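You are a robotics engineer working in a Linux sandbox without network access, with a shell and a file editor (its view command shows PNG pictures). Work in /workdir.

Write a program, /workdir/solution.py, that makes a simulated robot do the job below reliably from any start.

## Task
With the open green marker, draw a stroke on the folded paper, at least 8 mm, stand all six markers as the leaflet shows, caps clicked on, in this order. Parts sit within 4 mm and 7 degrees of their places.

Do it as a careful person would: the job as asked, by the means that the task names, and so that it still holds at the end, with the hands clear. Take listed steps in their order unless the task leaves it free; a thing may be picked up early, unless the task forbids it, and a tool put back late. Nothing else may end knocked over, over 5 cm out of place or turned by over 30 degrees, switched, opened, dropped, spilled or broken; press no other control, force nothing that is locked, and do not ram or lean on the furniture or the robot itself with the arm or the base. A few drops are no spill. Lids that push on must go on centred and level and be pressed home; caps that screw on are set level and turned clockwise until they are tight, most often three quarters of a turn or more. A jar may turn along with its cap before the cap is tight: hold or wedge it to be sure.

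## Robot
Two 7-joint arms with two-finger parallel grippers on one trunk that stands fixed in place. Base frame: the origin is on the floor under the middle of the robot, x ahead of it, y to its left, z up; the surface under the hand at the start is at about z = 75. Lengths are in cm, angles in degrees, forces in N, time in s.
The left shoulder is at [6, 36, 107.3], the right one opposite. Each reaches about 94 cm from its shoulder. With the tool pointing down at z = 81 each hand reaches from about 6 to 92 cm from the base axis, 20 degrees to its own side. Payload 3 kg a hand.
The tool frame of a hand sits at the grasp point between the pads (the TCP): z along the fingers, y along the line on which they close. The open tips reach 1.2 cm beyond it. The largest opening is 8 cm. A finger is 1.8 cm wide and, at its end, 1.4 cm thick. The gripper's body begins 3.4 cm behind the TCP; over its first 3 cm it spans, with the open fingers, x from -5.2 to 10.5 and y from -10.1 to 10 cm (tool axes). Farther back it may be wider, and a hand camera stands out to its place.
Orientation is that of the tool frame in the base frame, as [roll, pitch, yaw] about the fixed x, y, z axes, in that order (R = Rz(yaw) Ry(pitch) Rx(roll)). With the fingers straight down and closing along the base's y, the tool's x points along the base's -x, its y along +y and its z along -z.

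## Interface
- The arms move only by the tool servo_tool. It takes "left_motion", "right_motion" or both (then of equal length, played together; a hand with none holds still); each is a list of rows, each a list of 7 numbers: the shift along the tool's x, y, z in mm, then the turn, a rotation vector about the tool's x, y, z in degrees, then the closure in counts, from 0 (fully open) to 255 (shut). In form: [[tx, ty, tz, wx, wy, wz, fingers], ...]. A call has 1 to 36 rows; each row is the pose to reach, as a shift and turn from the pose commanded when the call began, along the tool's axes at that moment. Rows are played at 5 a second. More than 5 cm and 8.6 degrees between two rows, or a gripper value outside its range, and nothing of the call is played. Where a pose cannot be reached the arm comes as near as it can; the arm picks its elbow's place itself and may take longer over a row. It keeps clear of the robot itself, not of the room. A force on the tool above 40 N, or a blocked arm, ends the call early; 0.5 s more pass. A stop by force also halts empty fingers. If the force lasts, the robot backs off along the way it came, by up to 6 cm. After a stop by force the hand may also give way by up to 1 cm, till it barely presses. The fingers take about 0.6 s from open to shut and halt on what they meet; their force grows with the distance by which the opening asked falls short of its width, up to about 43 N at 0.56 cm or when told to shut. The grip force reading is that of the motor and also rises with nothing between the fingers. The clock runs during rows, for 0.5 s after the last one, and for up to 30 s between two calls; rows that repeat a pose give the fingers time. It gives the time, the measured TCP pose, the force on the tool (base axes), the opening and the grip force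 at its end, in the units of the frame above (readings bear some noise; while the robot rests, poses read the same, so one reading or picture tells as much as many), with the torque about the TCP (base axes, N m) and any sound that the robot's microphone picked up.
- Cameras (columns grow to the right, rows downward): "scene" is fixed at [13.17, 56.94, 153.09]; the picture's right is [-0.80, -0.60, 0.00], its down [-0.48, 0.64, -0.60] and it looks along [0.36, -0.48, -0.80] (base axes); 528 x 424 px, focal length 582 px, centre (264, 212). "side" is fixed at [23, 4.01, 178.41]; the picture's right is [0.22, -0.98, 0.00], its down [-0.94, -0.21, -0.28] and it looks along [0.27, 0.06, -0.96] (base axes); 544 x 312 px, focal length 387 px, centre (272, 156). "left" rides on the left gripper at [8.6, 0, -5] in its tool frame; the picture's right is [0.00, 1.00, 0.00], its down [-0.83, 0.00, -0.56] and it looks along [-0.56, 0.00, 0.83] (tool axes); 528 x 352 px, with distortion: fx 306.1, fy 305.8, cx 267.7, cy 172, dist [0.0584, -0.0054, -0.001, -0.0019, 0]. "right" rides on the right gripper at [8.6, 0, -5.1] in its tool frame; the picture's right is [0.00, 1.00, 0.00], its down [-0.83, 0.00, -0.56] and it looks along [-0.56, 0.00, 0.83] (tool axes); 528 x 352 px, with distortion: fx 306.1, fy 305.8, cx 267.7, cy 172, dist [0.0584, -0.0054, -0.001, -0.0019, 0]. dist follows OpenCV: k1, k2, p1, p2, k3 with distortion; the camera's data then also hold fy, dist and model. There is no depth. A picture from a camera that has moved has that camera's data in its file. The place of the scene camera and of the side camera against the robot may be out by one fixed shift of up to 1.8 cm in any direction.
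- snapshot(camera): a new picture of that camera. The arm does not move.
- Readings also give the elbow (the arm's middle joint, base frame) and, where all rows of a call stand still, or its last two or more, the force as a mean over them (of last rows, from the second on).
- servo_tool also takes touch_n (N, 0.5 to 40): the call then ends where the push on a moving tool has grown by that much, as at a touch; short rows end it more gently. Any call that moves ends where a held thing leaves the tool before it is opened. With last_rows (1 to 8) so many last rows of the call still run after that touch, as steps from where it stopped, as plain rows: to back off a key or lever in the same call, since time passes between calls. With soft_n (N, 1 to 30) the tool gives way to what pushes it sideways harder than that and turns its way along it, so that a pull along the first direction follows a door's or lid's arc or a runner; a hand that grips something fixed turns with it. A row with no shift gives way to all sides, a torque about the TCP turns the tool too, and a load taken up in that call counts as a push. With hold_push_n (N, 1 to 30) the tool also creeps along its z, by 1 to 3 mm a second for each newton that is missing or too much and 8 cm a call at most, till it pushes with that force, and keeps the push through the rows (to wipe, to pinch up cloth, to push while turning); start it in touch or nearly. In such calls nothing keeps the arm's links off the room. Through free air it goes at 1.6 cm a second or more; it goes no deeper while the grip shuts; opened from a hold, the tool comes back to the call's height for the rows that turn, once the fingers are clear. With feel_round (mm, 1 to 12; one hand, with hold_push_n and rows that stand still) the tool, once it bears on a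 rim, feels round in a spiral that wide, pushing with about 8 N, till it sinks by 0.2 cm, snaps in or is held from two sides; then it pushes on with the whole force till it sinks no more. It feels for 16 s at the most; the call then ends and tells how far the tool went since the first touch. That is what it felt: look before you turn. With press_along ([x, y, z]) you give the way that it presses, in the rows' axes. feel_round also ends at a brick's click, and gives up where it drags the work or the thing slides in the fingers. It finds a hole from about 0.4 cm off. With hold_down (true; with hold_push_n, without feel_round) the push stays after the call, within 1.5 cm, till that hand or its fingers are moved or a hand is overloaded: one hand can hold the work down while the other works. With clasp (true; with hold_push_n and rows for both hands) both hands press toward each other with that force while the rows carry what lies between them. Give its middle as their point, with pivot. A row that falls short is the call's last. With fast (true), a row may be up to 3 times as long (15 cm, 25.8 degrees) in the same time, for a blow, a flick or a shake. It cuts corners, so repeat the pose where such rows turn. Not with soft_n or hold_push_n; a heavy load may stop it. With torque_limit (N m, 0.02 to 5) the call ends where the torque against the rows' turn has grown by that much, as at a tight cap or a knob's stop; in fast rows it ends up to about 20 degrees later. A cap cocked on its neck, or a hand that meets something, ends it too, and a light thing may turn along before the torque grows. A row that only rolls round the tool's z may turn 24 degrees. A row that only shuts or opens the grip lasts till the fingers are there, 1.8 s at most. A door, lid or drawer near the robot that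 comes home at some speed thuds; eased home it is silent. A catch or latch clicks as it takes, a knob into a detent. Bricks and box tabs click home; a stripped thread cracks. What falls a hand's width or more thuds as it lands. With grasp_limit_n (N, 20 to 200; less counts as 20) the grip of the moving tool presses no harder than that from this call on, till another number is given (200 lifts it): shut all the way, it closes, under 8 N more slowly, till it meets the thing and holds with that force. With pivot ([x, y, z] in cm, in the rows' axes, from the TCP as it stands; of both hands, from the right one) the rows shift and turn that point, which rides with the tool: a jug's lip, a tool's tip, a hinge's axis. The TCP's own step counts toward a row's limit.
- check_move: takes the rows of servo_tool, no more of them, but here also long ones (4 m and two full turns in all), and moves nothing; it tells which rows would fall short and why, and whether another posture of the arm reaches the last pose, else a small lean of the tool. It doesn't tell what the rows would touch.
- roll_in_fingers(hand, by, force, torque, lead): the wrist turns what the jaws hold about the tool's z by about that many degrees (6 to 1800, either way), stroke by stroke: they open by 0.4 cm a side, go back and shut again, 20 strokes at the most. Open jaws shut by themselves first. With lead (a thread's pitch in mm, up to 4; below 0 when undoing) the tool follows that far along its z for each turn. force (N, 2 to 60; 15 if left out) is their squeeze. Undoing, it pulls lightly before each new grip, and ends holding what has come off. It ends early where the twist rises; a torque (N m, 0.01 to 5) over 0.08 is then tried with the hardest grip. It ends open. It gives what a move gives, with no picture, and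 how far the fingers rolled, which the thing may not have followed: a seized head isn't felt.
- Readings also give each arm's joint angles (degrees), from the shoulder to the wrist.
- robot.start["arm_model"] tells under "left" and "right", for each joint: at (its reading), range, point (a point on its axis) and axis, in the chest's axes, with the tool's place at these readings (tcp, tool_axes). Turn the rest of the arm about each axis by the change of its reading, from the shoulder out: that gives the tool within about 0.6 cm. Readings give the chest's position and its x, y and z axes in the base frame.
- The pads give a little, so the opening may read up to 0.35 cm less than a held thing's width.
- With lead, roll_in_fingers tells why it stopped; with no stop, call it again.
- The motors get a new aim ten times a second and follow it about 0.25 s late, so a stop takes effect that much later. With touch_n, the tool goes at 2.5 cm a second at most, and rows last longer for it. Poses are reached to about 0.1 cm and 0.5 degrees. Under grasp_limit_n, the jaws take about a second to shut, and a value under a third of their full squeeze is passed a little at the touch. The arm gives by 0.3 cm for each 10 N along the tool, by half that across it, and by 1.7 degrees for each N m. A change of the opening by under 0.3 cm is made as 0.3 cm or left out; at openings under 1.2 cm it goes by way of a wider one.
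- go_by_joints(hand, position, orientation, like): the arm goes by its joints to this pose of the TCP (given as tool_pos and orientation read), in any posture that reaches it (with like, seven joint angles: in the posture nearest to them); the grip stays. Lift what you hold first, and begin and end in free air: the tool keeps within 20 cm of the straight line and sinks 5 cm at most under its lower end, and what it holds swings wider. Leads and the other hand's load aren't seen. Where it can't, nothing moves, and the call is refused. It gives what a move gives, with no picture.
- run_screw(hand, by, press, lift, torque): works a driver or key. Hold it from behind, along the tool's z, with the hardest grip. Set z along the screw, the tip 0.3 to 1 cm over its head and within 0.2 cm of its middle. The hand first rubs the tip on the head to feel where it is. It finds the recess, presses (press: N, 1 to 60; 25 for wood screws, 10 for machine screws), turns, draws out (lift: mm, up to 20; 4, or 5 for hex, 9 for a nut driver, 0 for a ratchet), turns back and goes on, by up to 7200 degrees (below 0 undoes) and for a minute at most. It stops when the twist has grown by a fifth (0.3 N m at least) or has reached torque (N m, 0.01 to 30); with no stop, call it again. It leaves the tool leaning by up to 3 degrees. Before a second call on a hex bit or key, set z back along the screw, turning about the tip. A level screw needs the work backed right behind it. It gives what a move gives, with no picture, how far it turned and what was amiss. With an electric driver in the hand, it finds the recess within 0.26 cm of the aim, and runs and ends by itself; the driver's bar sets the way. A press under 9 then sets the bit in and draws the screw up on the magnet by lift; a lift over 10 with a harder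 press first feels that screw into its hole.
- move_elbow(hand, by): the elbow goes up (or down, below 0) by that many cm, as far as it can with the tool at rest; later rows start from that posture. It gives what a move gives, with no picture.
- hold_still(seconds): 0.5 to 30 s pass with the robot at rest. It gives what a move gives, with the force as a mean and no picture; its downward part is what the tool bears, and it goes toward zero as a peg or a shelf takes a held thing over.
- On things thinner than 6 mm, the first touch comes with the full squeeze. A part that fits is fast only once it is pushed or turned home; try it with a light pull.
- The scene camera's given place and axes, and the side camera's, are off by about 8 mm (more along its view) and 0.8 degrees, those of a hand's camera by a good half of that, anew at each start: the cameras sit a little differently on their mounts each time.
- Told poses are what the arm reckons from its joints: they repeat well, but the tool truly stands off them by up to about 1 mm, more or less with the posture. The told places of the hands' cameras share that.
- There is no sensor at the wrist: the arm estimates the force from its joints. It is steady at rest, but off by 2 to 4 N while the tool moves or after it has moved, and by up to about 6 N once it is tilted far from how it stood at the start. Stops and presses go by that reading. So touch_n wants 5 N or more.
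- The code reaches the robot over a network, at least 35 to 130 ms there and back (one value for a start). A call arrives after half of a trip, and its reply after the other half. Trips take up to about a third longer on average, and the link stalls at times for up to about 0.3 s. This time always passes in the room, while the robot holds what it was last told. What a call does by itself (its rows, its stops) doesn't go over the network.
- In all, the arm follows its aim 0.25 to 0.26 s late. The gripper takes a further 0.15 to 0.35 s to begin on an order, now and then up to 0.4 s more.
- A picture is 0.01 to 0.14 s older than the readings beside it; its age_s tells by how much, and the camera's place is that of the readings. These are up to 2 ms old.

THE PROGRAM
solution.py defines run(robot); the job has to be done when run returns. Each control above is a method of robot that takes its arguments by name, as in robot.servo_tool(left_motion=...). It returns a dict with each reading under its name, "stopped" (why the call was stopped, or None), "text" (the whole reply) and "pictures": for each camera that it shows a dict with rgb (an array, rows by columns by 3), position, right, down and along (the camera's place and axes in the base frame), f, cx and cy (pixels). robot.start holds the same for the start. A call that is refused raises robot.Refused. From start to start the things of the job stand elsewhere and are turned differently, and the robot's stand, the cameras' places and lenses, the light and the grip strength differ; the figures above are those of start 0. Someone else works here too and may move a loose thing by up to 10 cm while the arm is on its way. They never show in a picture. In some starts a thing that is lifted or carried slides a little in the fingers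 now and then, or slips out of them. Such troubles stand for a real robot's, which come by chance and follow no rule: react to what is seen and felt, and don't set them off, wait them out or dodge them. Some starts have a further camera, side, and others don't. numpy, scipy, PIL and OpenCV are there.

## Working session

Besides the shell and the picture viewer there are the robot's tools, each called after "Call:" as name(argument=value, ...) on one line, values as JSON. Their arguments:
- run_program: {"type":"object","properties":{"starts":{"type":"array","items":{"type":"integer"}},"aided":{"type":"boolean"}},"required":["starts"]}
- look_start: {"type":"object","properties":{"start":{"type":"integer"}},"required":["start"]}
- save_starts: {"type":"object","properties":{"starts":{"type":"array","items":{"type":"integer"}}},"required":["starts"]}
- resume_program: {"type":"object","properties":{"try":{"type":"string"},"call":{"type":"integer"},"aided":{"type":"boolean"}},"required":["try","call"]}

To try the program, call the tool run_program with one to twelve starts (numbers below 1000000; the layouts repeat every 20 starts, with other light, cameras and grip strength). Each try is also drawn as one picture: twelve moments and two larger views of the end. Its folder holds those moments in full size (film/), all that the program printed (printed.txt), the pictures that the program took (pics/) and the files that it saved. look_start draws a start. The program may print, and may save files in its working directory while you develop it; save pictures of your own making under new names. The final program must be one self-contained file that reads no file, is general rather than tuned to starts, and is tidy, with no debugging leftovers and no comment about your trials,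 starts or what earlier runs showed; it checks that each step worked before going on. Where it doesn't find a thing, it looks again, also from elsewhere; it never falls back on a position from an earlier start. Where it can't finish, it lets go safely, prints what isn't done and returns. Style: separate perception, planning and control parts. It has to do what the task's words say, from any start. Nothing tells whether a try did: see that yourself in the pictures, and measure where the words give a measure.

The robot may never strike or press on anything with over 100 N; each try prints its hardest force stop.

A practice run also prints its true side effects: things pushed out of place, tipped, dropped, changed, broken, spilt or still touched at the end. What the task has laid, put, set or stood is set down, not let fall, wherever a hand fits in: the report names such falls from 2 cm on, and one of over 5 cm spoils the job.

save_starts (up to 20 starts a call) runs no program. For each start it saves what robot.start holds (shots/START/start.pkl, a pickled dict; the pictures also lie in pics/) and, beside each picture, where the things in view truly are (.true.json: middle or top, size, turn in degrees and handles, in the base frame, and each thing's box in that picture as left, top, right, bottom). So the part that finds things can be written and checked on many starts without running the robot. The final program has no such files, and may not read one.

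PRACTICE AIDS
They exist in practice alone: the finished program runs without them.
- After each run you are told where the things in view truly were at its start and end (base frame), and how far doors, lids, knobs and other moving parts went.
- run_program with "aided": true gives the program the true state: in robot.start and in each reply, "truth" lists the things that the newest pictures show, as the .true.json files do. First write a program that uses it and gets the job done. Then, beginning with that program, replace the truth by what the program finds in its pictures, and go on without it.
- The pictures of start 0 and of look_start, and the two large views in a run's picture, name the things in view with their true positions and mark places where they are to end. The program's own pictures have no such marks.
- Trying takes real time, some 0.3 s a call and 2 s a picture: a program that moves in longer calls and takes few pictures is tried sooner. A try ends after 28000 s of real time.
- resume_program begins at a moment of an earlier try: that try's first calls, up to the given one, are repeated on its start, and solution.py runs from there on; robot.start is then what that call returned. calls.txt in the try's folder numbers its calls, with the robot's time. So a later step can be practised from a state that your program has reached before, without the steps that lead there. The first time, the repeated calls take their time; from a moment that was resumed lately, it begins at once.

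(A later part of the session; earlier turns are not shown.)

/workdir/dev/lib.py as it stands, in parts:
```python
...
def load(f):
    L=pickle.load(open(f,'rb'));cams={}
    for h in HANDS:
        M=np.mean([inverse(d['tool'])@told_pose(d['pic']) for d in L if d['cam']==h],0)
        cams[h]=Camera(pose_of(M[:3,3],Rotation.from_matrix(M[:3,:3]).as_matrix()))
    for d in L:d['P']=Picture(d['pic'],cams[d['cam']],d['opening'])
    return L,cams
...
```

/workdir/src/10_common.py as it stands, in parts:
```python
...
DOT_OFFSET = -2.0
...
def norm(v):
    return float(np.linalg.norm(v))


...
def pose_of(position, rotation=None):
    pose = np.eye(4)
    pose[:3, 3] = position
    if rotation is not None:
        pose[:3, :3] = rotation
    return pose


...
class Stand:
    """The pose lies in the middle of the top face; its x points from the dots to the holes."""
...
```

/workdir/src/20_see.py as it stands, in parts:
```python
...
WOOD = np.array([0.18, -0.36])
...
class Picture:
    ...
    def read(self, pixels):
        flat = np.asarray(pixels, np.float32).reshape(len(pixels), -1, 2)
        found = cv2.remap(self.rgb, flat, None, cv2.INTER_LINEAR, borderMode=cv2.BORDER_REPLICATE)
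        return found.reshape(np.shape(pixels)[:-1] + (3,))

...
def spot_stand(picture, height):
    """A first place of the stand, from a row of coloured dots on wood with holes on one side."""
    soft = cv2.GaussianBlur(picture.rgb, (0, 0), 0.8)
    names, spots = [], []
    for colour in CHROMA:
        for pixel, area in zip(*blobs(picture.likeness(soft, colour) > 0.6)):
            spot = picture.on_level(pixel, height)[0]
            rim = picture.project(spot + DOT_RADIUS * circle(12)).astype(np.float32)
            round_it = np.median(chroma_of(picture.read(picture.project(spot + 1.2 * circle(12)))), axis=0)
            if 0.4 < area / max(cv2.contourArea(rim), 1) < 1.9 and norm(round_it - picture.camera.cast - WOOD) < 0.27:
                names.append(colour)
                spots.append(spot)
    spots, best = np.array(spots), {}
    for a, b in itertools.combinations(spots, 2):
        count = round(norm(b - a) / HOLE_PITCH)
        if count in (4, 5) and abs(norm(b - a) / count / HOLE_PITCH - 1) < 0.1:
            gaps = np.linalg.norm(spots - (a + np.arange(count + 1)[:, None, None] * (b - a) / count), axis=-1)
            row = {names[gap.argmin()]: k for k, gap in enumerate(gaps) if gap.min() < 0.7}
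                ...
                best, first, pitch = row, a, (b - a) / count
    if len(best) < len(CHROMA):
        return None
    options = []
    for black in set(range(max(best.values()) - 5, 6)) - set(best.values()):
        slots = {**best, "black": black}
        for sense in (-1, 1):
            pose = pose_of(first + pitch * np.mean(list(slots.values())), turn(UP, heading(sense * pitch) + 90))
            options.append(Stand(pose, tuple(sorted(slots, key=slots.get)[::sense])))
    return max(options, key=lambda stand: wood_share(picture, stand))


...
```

```bash
cd /workdir && for f in dev/lib.py dev/t0.py dev/t1.py dev/collect.py dev/mont.py dev/ortho.py; do echo "=== $f"; cat $f; done
```

```text
=== dev/lib.py
import glob,pickle,sys,time
from PIL import Image
for _f in sorted(glob.glob('/workdir/src/*.py')): exec(compile(open(_f).read(),_f,'exec'))
np.set_printoptions(precision=2,suppress=True,linewidth=200)
def load(f):
    L=pickle.load(open(f,'rb'));cams={}
    for h in HANDS:
        M=np.mean([inverse(d['tool'])@told_pose(d['pic']) for d in L if d['cam']==h],0)
        cams[h]=Camera(pose_of(M[:3,3],Rotation.from_matrix(M[:3,:3]).as_matrix()))
    for d in L:d['P']=Picture(d['pic'],cams[d['cam']],d['opening'])
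    return L,cams
def cal(L,cams,v=0):
    S={}
    for h in HANDS:
        st=spot_stand([d for d in L if d['cam']==h][0]['P'],80.1)
        ds=[d for d in L if d['cam']==h and d['name'][:3] in('cal','ove')]
        s=[(d['P'],sight_dots(d['P'],st,slack=1.8)) for d in ds]
        cams[h].fix,st,e=calibrate(st,[x for x in s if len(x[1])>=3]);cams[h].cast=colour_cast([d['P'] for d in ds],st)
        n=[len(x[1]) for x in s]
        s=[(d['P'],sight_dots(d['P'],st)) for d in ds]
        cams[h].fix,st,e=calibrate(st,[x for x in s if len(x[1])>=3]);S[h]=st
        if v:print(h,st.order==COLOURS,''.join(map(str,n)),''.join(str(len(x[1])) for x in s),'err %.3f'%e,st.pose[:3,3]-L[0]['truth']['marker stand']['centre']-[0,0,2.1],round(st.yaw,2),cams[h].fix[:3,3],Rotation.from_matrix(cams[h].fix[:3,:3]).as_rotvec(degrees=True),cams[h].cast)
    return S
=== dev/t0.py
from lib import *
for f in sorted(glob.glob('runs/00[45]*/log.pkl')):
    L,cams=load(f)
    for d in L:
        if d['name'] in('over','leaflet'):
            st=spot_stand(d['P'],80.1);print(f,d['cam'],st and (st.order==COLOURS,st.pose[:3,3]-L[0]['truth']['marker stand']['centre']))
            if st is None:
                p=d['P'];soft = cv2.GaussianBlur(p.rgb, (0, 0), 0.8)
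                Image.fromarray(np.hstack([p.rgb*1.3,np.dstack([p.likeness(soft,'orange')+p.likeness(soft,'red'),p.likeness(soft,'green')+p.likeness(soft,'orange'),p.likeness(soft,'blue')+p.likeness(soft,'purple')])*255]).clip(0,255).astype('uint8')).save('/tmp/a.png')
=== dev/t1.py
from lib import *
for f in sorted(glob.glob('runs/00[45]*/log.pkl')):
    L,cams=load(f);print(f);S=cal(L,cams,1)
    if 't11' in f or 't16' in f:
      for d in L:
        st=S[d['cam']];dots=sight_dots(d['P'],st)
        if len(dots)>=4:
            r=least_squares(lambda x:dot_errors(nudged(st,x),d['P'],dots),np.zeros(4));print('   ',d['cam'],d['name'],len(dots),r.x,'%.3f'%r.fun.std(),colour_cast([d['P']],st))
=== dev/collect.py
import pickle,time
MOUNT=pose_of([8.6,0,-5.03],np.array([[0,1,0],[-.827,0,-.562],[-.562,0,.827]]).T)
def view(T,d,az,beta):
    R=tool_rotation(az,beta-34.2); return pose_of(np.array(T)-d*(R@MOUNT[:3,2])-R@MOUNT[:3,3],R)
def run(robot):
    A=Arms(robot);W=World();P=Planner(robot.start,W,A);log=[];T={}
    def tr(r):
        for t in r.get('truth',[]):T[t['name']]=t
    tr(robot.start)
    c=np.array(T['marker stand']['centre']);W.stand=Stand(pose_of(c+UP*2.1),COLOURS);W.floor=75.9
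    def upd():
      for n,t in T.items():
        w=n.split()
        if w[0] in('open','capped','loose'):
            p=Part({'loose':'cap'}.get(w[0],w[0]),w[1],np.array(t['centre']),level(t['yaw']+90) if t['tilt']>45 else UP);W.parts[p.name]=p
    upd()
    W.leaflet=Solid(pose_of(c+[9,10,-3],turn([0,1,0],22))@pose_of([10,0,14]),np.array([10,27,16.]))
    def go(h,pose):
        sh=P.shape(h)
        if P.hand_gap(pose,sh)[0]<.6:return False
        r=P.headroom(pose,sh)
        if r is None:return False
        t0=time.time();f=P.posture(h,[shifted(pose,r*UP),pose],more=P.arm_solids(OTHER[h]))
        if f is None or f[0]>6:return False
        r0=P.headroom(A.pose(h),sh)
        if r0:A.shift(h,r0*UP)
        t1=time.time();way=P.route(h,f[1]);t2=time.time()
        if way is None:print('noroute');return False
        for q in way:
            t=A.reading['t'];dq=np.abs(q-A.joints(h)).max();t3=time.time()
            try:A.swing_to(h,P.arms[h].forward(q)[0][0],q)
            except robot.Refused as e:print('REFUSED',e,q.round());return False
            print(h,'dq %.0f dt %.1f qerr %.1f cost %.1f plan %.2f %.2f real %.1f'%(dq,A.reading['t']-t,np.abs(q-A.joints(h)).max(),f[0],t1-t0,t2-t1,time.time()-t3),q.round(),A.reading['stopped'])
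        if r:A.move(h,pose)
        return True
    def snap(h,name):
        A.settle();r=robot.snapshot(camera=h);tr(r);upd();print('snap',name)
        log.append(dict(pic=dict(r['pictures'][h]),cam=h,name=name,tool=A.pose(h),q=A.joints(h),truth=dict(T),opening=A.opening(h)))
    park=lambda h:go(h,pose_of([38,SIDE[h]*44,108],tool_rotation(0)))
    park('right')
    for h in HANDS:
        s=SIDE[h]
        if go(h,view([60,s*6,76],46,0,12)):snap(h,'over')
        if go(h,view(c+[-7,s*26,-2],36,0,5)):snap(h,'side')
        if h=='left' and go(h,view(c+[10,8,-3],42,0,30)):snap(h,'leaflet')
        for az,b,d in((0,10,22),(0,45,24),(-60,35,25),(-110,20,26),(50,25,25),(100,5,26),(170,-20,26),(180,-50,28)):
            if go(h,view(c+[-1,0,2.1],d,az*s,b)):snap(h,'cal %d %d'%(az,b))
            else:print('skip cal',az,b)
        for n in list(W.parts):
            p=W.parts[n]
            if (p.centre[1]-c[1])*s<0:continue
            if p.kind=='cap':
                az=heading(p.axis)
                if any(go(h,view(p.centre,15,a,5)) for a in(0,90*s,-90*s)):snap(h,'top '+p.name)
                for e in(0,180):
                    if any(go(h,view(p.centre,d,az+e+o,b)) for b,d in((58,12),(48,12),(40,14)) for o in(0,20,-20)):snap(h,'end%d '%e+p.name)
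                    else:print('skip end',p.name,e)
            elif p.colour in('black','red'):
                if go(h,view(p.centre,20,0,5)):snap(h,'top '+p.name)
        park(h)
    pickle.dump(log,open('log.pkl','wb'))
=== dev/mont.py
import sys,glob
from PIL import Image,ImageDraw
def mont(files,out,cols=3,sc=1,rot=False):
    ims=[Image.open(f).convert('RGB') for f in files]
    w=int(max(i.size[0] for i in ims)*sc);h=int(max(i.size[1] for i in ims)*sc)
    M=Image.new('RGB',(w*cols,h*((len(ims)+cols-1)//cols)))
    for i,im in enumerate(ims):
        if rot: im=im.rotate(180)
        im=im.resize((int(im.size[0]*sc),int(im.size[1]*sc)),Image.LANCZOS)
        ImageDraw.Draw(im).text((3,3),files[i].split('/')[-1],fill='yellow')
        M.paste(im,((i%cols)*w,(i//cols)*h))
    M.save(out)
if __name__=='__main__':
    mont(sys.argv[5:],sys.argv[1],int(sys.argv[2]),float(sys.argv[3]),int(sys.argv[4]))
=== dev/ortho.py
import numpy as np,cv2,pickle
from PIL import Image
def proj(p,X):
    R=np.array([p['right'],p['down'],p['along']]);c=(X.reshape(-1,3)-p['position'])@R.T
    return cv2.projectPoints(c,np.zeros(3),np.zeros(3),np.array([[p['f'],0,p['cx']],[0,p.get('fy',p['f']),p['cy']],[0,0,1]]),np.array(p.get('dist',np.zeros(5)),float))[0].reshape(X.shape[:-1]+(2,))
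def ortho(p,o,a,b,w,h,s,gain=1.5,grid=1):
    u,v=np.meshgrid(np.arange(int(w*s))/s-w/2,np.arange(int(h*s))/s-h/2)
    uv=proj(p,np.array(o)+u[...,None]*np.array(a)+v[...,None]*np.array(b)).astype('float32')
    im=np.clip(cv2.remap(p['rgb'],uv[...,0],uv[...,1],cv2.INTER_CUBIC)*float(gain),0,255).astype('uint8')
    if grid:
      for i in range(-int(w/2),int(w/2)+1,grid):
        for j in range(-int(h/2),int(h/2)+1,grid): cv2.circle(im,(int((i+w/2)*s),int((j+h/2)*s)),2 if i%5==0 and j%5==0 else 1,(255,255,0) if i or j else (0,255,255),-1)
    return im
```

View /workdir/start0/pics/000_scene.png

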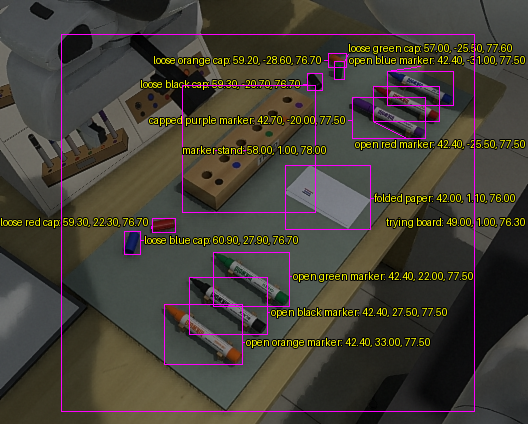

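```bash
cd /workdir && ls runs/005_start16 runs/005_start16/pics | head -80; python3 - <<'E'
import pickle
L=pickle.load(open('/workdir/runs/005_start16/log.pkl','rb'))
for i,d in enumerate(L): print(i,d['cam'],d['name'])
for k,v in L[0]['truth'].items(): print(k,v)
E
```

```text
runs/005_start16:
calls.txt
film
film.png
log.pkl
pics
printed.txt
solution.py

runs/005_start16/pics:
000_left.json
000_left.png
000_right.json
000_right.png
000_scene.json
000_scene.png
000_side.json
000_side.png
004_left.json
004_left.png
008_left.json
008_left.png
011_left.json
011_left.png
015_left.json
015_left.png
019_left.json
019_left.png
022_left.json
022_left.png
026_left.json
026_left.png
029_left.json
029_left.png
033_left.json
033_left.png
036_left.json
036_left.png
040_left.json
040_left.png
045_left.json
045_left.png
052_left.json
052_left.png
058_left.json
058_left.png
061_left.json
061_left.png
068_left.json
068_left.png
075_left.json
075_left.png
080_right.json
080_right.png
084_right.json
084_right.png
087_right.json
087_right.png
091_right.json
091_right.png
094_right.json
094_right.png
098_right.json
098_right.png
102_right.json
102_right.png
105_right.json
105_right.png
109_right.json
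109_right.png
112_right.json
112_right.png
116_right.json
116_right.png
120_right.json
120_right.png
125_right.json
125_right.png
131_right.json
131_right.png
0 left over
1 left side
2 left leaflet
3 left cal 0 45
4 left cal -60 35
5 left cal -110 20
6 left cal 50 25
7 left cal 100 5
8 left cal 170 -20
9 left cal 180 -50
10 left top black marker
11 left top blue cap
12 left end0 blue cap
13 left end180 blue cap
14 left top red cap
15 left end0 red cap
16 left end180 red cap
17 right over
18 right side
19 right cal 0 10
20 right cal 0 45
21 right cal -60 35
22 right cal -110 20
23 right cal 50 25
24 right cal 100 5
25 right cal 170 -20
26 right cal 180 -50
27 right top red marker
28 right top black cap
29 right end0 black cap
30 right end180 black cap
31 right top green cap
32 right end0 green cap
33 right end180 green cap
34 right top orange cap
35 right end0 orange cap
36 right end180 orange cap
open green marker {'name': 'open green marker', 'centre': [47.4, 12.0, 77.5], 'size': [1.6, 1.6, 13.8], 'yaw': -90.0, 'tilt': 90, 'foot_top_z': [76.7, 78.3]}
folded paper {'name': 'folded paper', 'centre': [47.0, -8.9, 76.0], 'corners': [[53.1, -12.7, 76.1], [53.1, -5.0, 75.9], [40.7, -5.3, 75.9], [40.7, -12.4, 76.1]], 'top_z': 76.1, 'own_corners': [[40.7, -5.3, 75.9], [40.7, -12.4, 76.1], [53.1, -12.7, 76.1], [53.1, -5.0, 75.9]], 'lies_open': 0.4}
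open black marker {'name': 'open black marker', 'centre': [47.4, 17.5, 77.5], 'size': [1.6, 1.6, 13.8], 'yaw': -90.0, 'tilt': 90, 'foot_top_z': [76.7, 78.3]}
open blue marker {'name': 'open blue marker', 'centre': [47.4, -41.0, 77.5], 'size': [1.6, 1.6, 13.8], 'yaw': -90.0, 'tilt': 90, 'foot_top_z': [76.7, 78.3]}
open red marker {'name': 'open red marker', 'centre': [47.4, -35.5, 77.5], 'size': [1.6, 1.6, 13.8], 'yaw': -90.0, 'tilt': 90, 'foot_top_z': [76.7, 78.3]}
open orange marker {'name': 'open orange marker', 'centre': [47.4, 23.0, 77.5], 'size': [1.6, 1.6, 13.8], 'yaw': -90.0, 'tilt': 90, 'foot_top_z': [76.7, 78.3]}
capped purple marker {'name': 'capped purple marker', 'centre': [47.7, -30.0, 77.5], 'size': [1.7, 1.7, 14.5], 'yaw': -90.0, 'tilt': 90, 'foot_top_z': [76.7, 78.3]}
loose black cap {'name': 'loose black cap', 'centre': [54.4, -25.6, 76.7], 'size': [1.7, 1.7, 3.4], 'yaw': -62.0, 'tilt': 90, 'foot_top_z': [75.7, 77.7]}
loose blue cap {'name': 'loose blue cap', 'centre': [64.4, 16.7, 76.7], 'size': [1.7, 1.7, 3.4], 'yaw': 44.0, 'tilt': 90, 'foot_top_z': [75.7, 77.7]}
loose red cap {'name': 'loose red cap', 'centre': [61.9, 11.0, 76.7], 'size': [1.7, 1.7, 3.4], 'yaw': 28.0, 'tilt': 90, 'foot_top_z': [75.6, 77.8]}
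loose green cap {'name': 'loose green cap', 'centre': [60.7, -35.9, 76.7], 'size': [1.7, 1.7, 3.4], 'yaw': -52.0, 'tilt': 90, 'foot_top_z': [75.7, 77.7]}
loose orange cap {'name': 'loose orange cap', 'centre': [63.3, -44.4, 76.7], 'size': [1.7, 1.7, 3.4], 'yaw': 58.0, 'tilt': 90, 'foot_top_z': [75.7, 77.7]}
marker stand {'name': 'marker stand', 'centre': [63.0, -9.0, 78.0], 'size': [28.0, 7.0, 4.2], 'yaw': -90.0, 'tilt': 0, 'foot_top_z': [75.9, 80.1]}
trying board {'name': 'trying board', 'centre': [54.0, -9.0, 76.3], 'size': [76.0, 32.0, 2.6], 'yaw': -90.0, 'tilt': 0, 'foot_top_z': [75.0, 77.6]}
marker stand leaflet {'name': 'marker stand leaflet', 'centre': [87.2, -0.9, 88.3], 'size': [42.0, 19.3, 26.5], 'yaw': -100.0, 'tilt': 0, 'foot_top_z': [75.0, 101.5]}
```

```bash
cd /workdir && python3 dev/mont.py /tmp/a.png 3 1 0 runs/005_start16/pics/{004_left,008_left,011_left,040_left,045_left,052_left,080_right,084_right,125_right}.png
```

```text
(no output)
```

View /tmp/a.png

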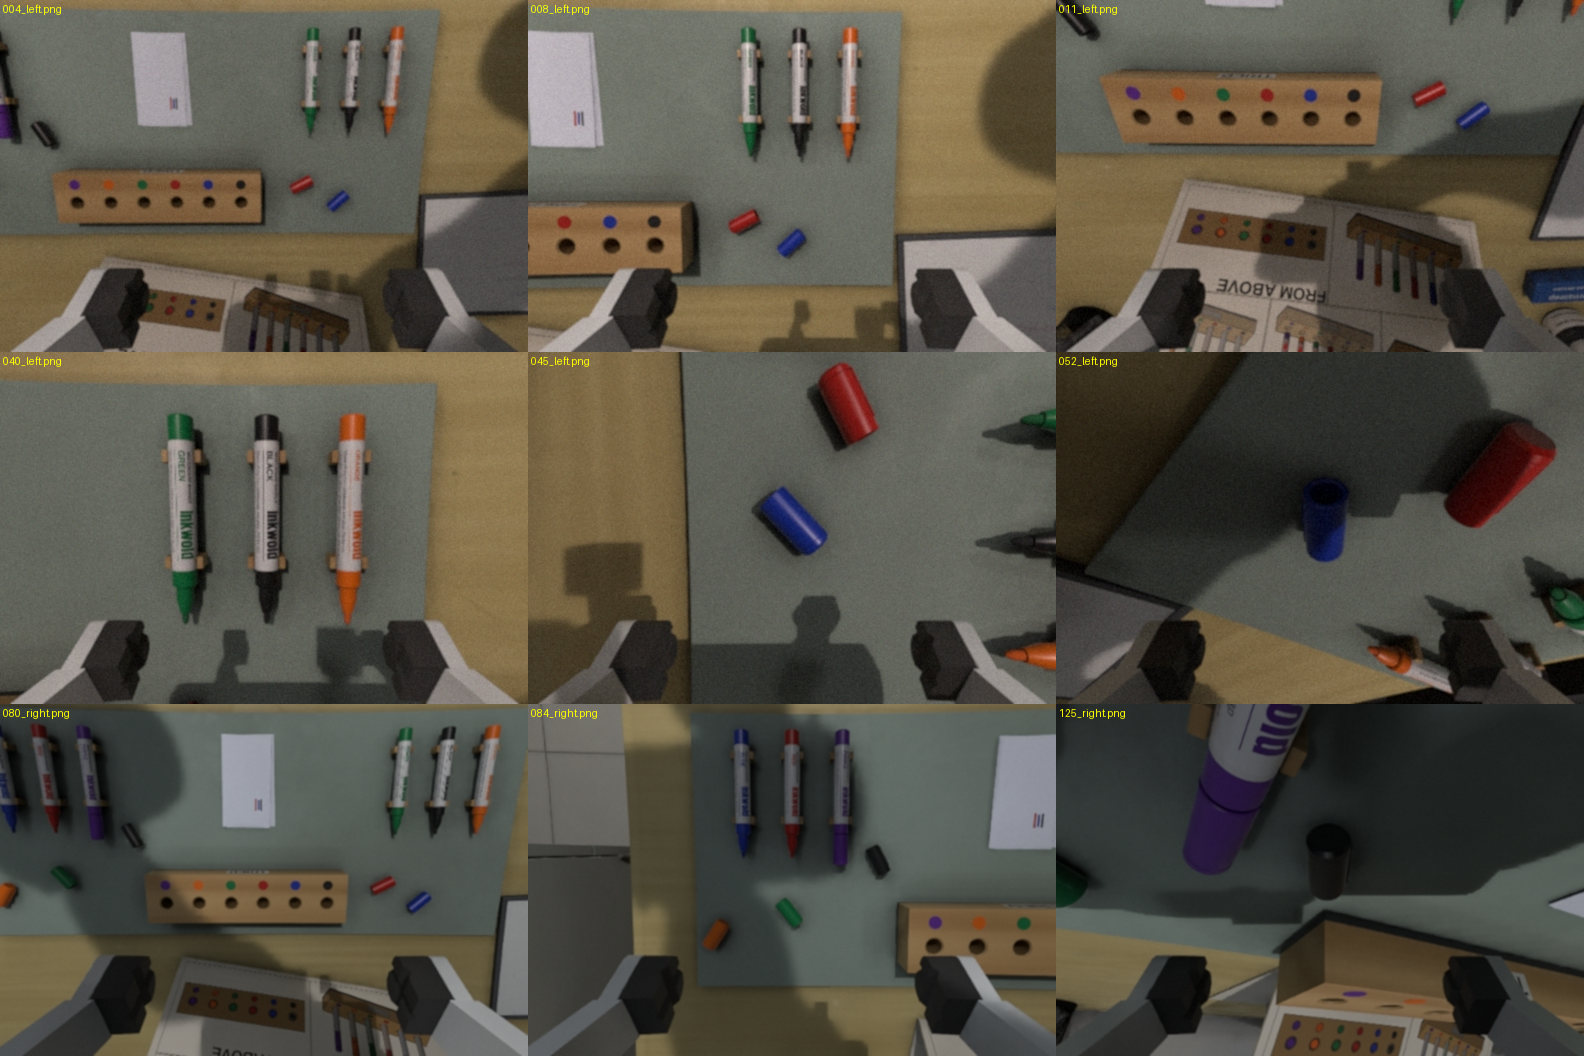

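```bash
cd /workdir && python3 - <<'E'
import re
s=open('src/20_see.py').read()
s=s.replace("""            if 0.4 < area / max(cv2.contourArea(rim), 1) < 1.9 and norm(round_it - picture.camera.cast - WOOD) < 0.27:""",
"""            if 0.25 < area / max(cv2.contourArea(rim), 1) < 2.6 and norm(round_it - picture.camera.cast - WOOD) < 0.3:""")
s=s.replace("""            options.append(Stand(pose, tuple(sorted(slots, key=slots.get)[::sense])))""",
"""            options.append(Stand(pose @ pose_of([-DOT_OFFSET, 0, 0]), tuple(sorted(slots, key=slots.get)[::sense])))""")
open('src/20_see.py','w').write(s)
E
export PYTHONPATH=dev; python3 dev/t0.py; python3 dev/t1.py | grep -v '^   '
```

```text
Traceback (most recent call last):
  File "/workdir/dev/t0.py", line 1, in <module>
    from lib import *
  File "/workdir/dev/lib.py", line 3, in <module>
    for _f in sorted(glob.glob('/workdir/src/*.py')): exec(compile(open(_f).read(),_f,'exec'))
                                                      ~~~~^^^^^^^^^^^^^^^^^^^^^^^^^^^^^^^^^^^^
  File "/workdir/src/10_common.py", line 10, in <module>
    import cv2
ModuleNotFoundError: No module named 'cv2'
Traceback (most recent call last):
  File "/workdir/dev/t1.py", line 1, in <module>
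    from lib import *
  File "/workdir/dev/lib.py", line 3, in <module>
    for _f in sorted(glob.glob('/workdir/src/*.py')): exec(compile(open(_f).read(),_f,'exec'))
                                                      ~~~~^^^^^^^^^^^^^^^^^^^^^^^^^^^^^^^^^^^^
  File "/workdir/src/10_common.py", line 10, in <module>
    import cv2
ModuleNotFoundError: No module named 'cv2'
```

```bash
cd /workdir && echo $PYTHONPATH; python3 dev/t0.py; python3 dev/t1.py | grep -v '^   '
```

```text
runs/004_start11/log.pkl left (True, array([-0.14,  0.  ,  2.1 ]))
runs/004_start11/log.pkl left (True, array([0.04, 0.  , 2.1 ]))
runs/004_start11/log.pkl right (True, array([0.05, 0.29, 2.1 ]))
runs/005_start14/log.pkl left (True, array([-0.16, -0.8 ,  2.1 ]))
runs/005_start14/log.pkl left (True, array([-0.27, -0.82,  2.1 ]))
runs/005_start14/log.pkl right (True, array([ 0.58, -0.52,  2.1 ]))
runs/005_start16/log.pkl left (True, array([-0.28,  0.02,  2.1 ]))
runs/005_start16/log.pkl left (True, array([-0.1 , -0.03,  2.1 ]))
runs/005_start16/log.pkl right (True, array([-0.56,  0.31,  2.1 ]))
runs/005_start18/log.pkl left (True, array([-0.11, -0.08,  2.1 ]))
runs/005_start18/log.pkl left (True, array([-0.15, -0.02,  2.1 ]))
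runs/005_start18/log.pkl right (True, array([0.46, 0.35, 2.1 ]))
runs/005_start5/log.pkl left (True, array([0.32, 0.46, 2.1 ]))
runs/005_start5/log.pkl left (True, array([0.32, 0.35, 2.1 ]))
runs/005_start5/log.pkl right (True, array([-0.33, -0.44,  2.1 ]))
runs/005_start9/log.pkl left (True, array([ 0.14, -0.5 ,  2.1 ]))
runs/005_start9/log.pkl left (True, array([-0.28, -0.57,  2.1 ]))
runs/005_start9/log.pkl right (True, array([ 0.18, -0.07,  2.1 ]))
runs/004_start11/log.pkl
left True 66666666 66666666 err 0.011 [ 0.01 -0.01  0.01] 0.12 [-0.16 -0.16 -0.27] [-0.31  0.27  0.02] [-0.05  0.03]
right True 66666666 66666666 err 0.016 [-0.  0. -0.] 0.13 [-0.07 -0.2  -0.38] [-0.07 -0.32 -0.13] [-0.02  0.03]
runs/005_start14/log.pkl
left True 566556666 666666666 err 0.011 [-0.03 -0.03 -0.05] 0.11 [ 0.28 -0.11  0.57] [-0.41  0.59  0.13] [ 0.04 -0.04]
right True 36665555 56666666 err 0.013 [-0.01  0.03  0.01] -0.01 [ 0.31 -0.6   0.12] [-0.11  0.28 -0.28] [ 0.06 -0.09]
runs/005_start16/log.pkl
left True 36566664 66666666 err 0.017 [-0.01 -0.09  0.03] -0.12 [ 0.11  0.02 -0.33] [-0.29 -0.1   0.05] [ 0.11 -0.06]
right True 466666666 666666666 err 0.011 [-0.   -0.02  0.02] 0.05 [-0.29  0.66 -0.5 ] [ 0.18 -0.02 -0.16] [ 0.04 -0.03]
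runs/005_start18/log.pkl
left True 666566666 666666666 err 0.030 [-0.02 -0.    0.14] -0.39 [-0.03 -0.02  0.39] [-0.02 -0.02 -0.34] [ 0.07 -0.04]
right True 666666656 666666666 err 0.011 [ 0.01 -0.02  0.06] -0.14 [-0.43 -0.38 -0.22] [0.07 0.05 0.03] [ 0.04 -0.02]
runs/005_start5/log.pkl
left True 666666566 666666666 err 0.014 [0.06 0.01 0.09] 0.02 [-0.43 -0.18 -0.09] [0.02 0.03 0.31] [-0.01  0.01]
right True 66666666 66666666 err 0.010 [ 0.04 -0.    0.05] 0.11 [ 0.13  0.17 -0.68] [-0.15  0.21 -0.2 ] [-0.02  0.01]
runs/005_start9/log.pkl
left True 66556666 66666666 err 0.014 [-0.01 -0.11  0.02] 0.03 [0.25 0.19 0.66] [0.13 0.03 0.25] [-0.    0.01]
right True 66666666 66666666 err 0.012 [ 0.02 -0.    0.05] -0.04 [ 0.13 -0.05  0.24] [-0.01 -0.22 -0.54] [-0.05  0.04]
```

```bash
cd /workdir && python3 - <<'E'
import pickle,glob,numpy as np
from PIL import Image
L=pickle.load(open('/workdir/runs/003_start0/log.pkl','rb'))
for i,d in enumerate(L): print(i,d['cam'],d['name'],end=' | ')
print()
for f in sorted(glob.glob('runs/00[45]*/log.pkl')):
    M=pickle.load(open(f,'rb'))
    for a,b in zip(M,M[1:]):
        for k in a['truth']:
            if np.linalg.norm(np.subtract(a['truth'][k]['centre'],b['truth'][k]['centre']))>0.15: print(f,b['name'],k,a['truth'][k]['centre'],b['truth'][k]['centre'],a['truth'][k].get('yaw'),b['truth'][k].get('yaw'),b['tool'][:3,3].round())
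E
ls runs/003_start0/pics | grep png | tr '\n' ' '
```

```text
0 left pre | 1 left at | 2 left gripped | 3 left lifted | 4 right other | 5 right predraw | 6 left predraw | 7 right touch | 8 left touch | 9 right drawn | 10 left drawn | 11 left horiz | 12 right preins | 13 right ins | 14 left ins | 15 right rel | 16 left back | 
000_left.png 000_right.png 000_scene.png 000_side.png 005_left.png 007_left.png 010_left.png 012_left.png 016_right.png 019_right.png 020_left.png 029_right.png 030_left.png 034_right.png 035_left.png 040_left.png 044_right.png 048_right.png 049_left.png 051_right.png 053_left.png 
```

```bash
cd /workdir && python3 dev/mont.py /tmp/a.png 3 1 0 runs/003_start0/pics/{007_left,012_left,030_left,035_left,040_left,044_right}.png
```

```text
(no output)
```

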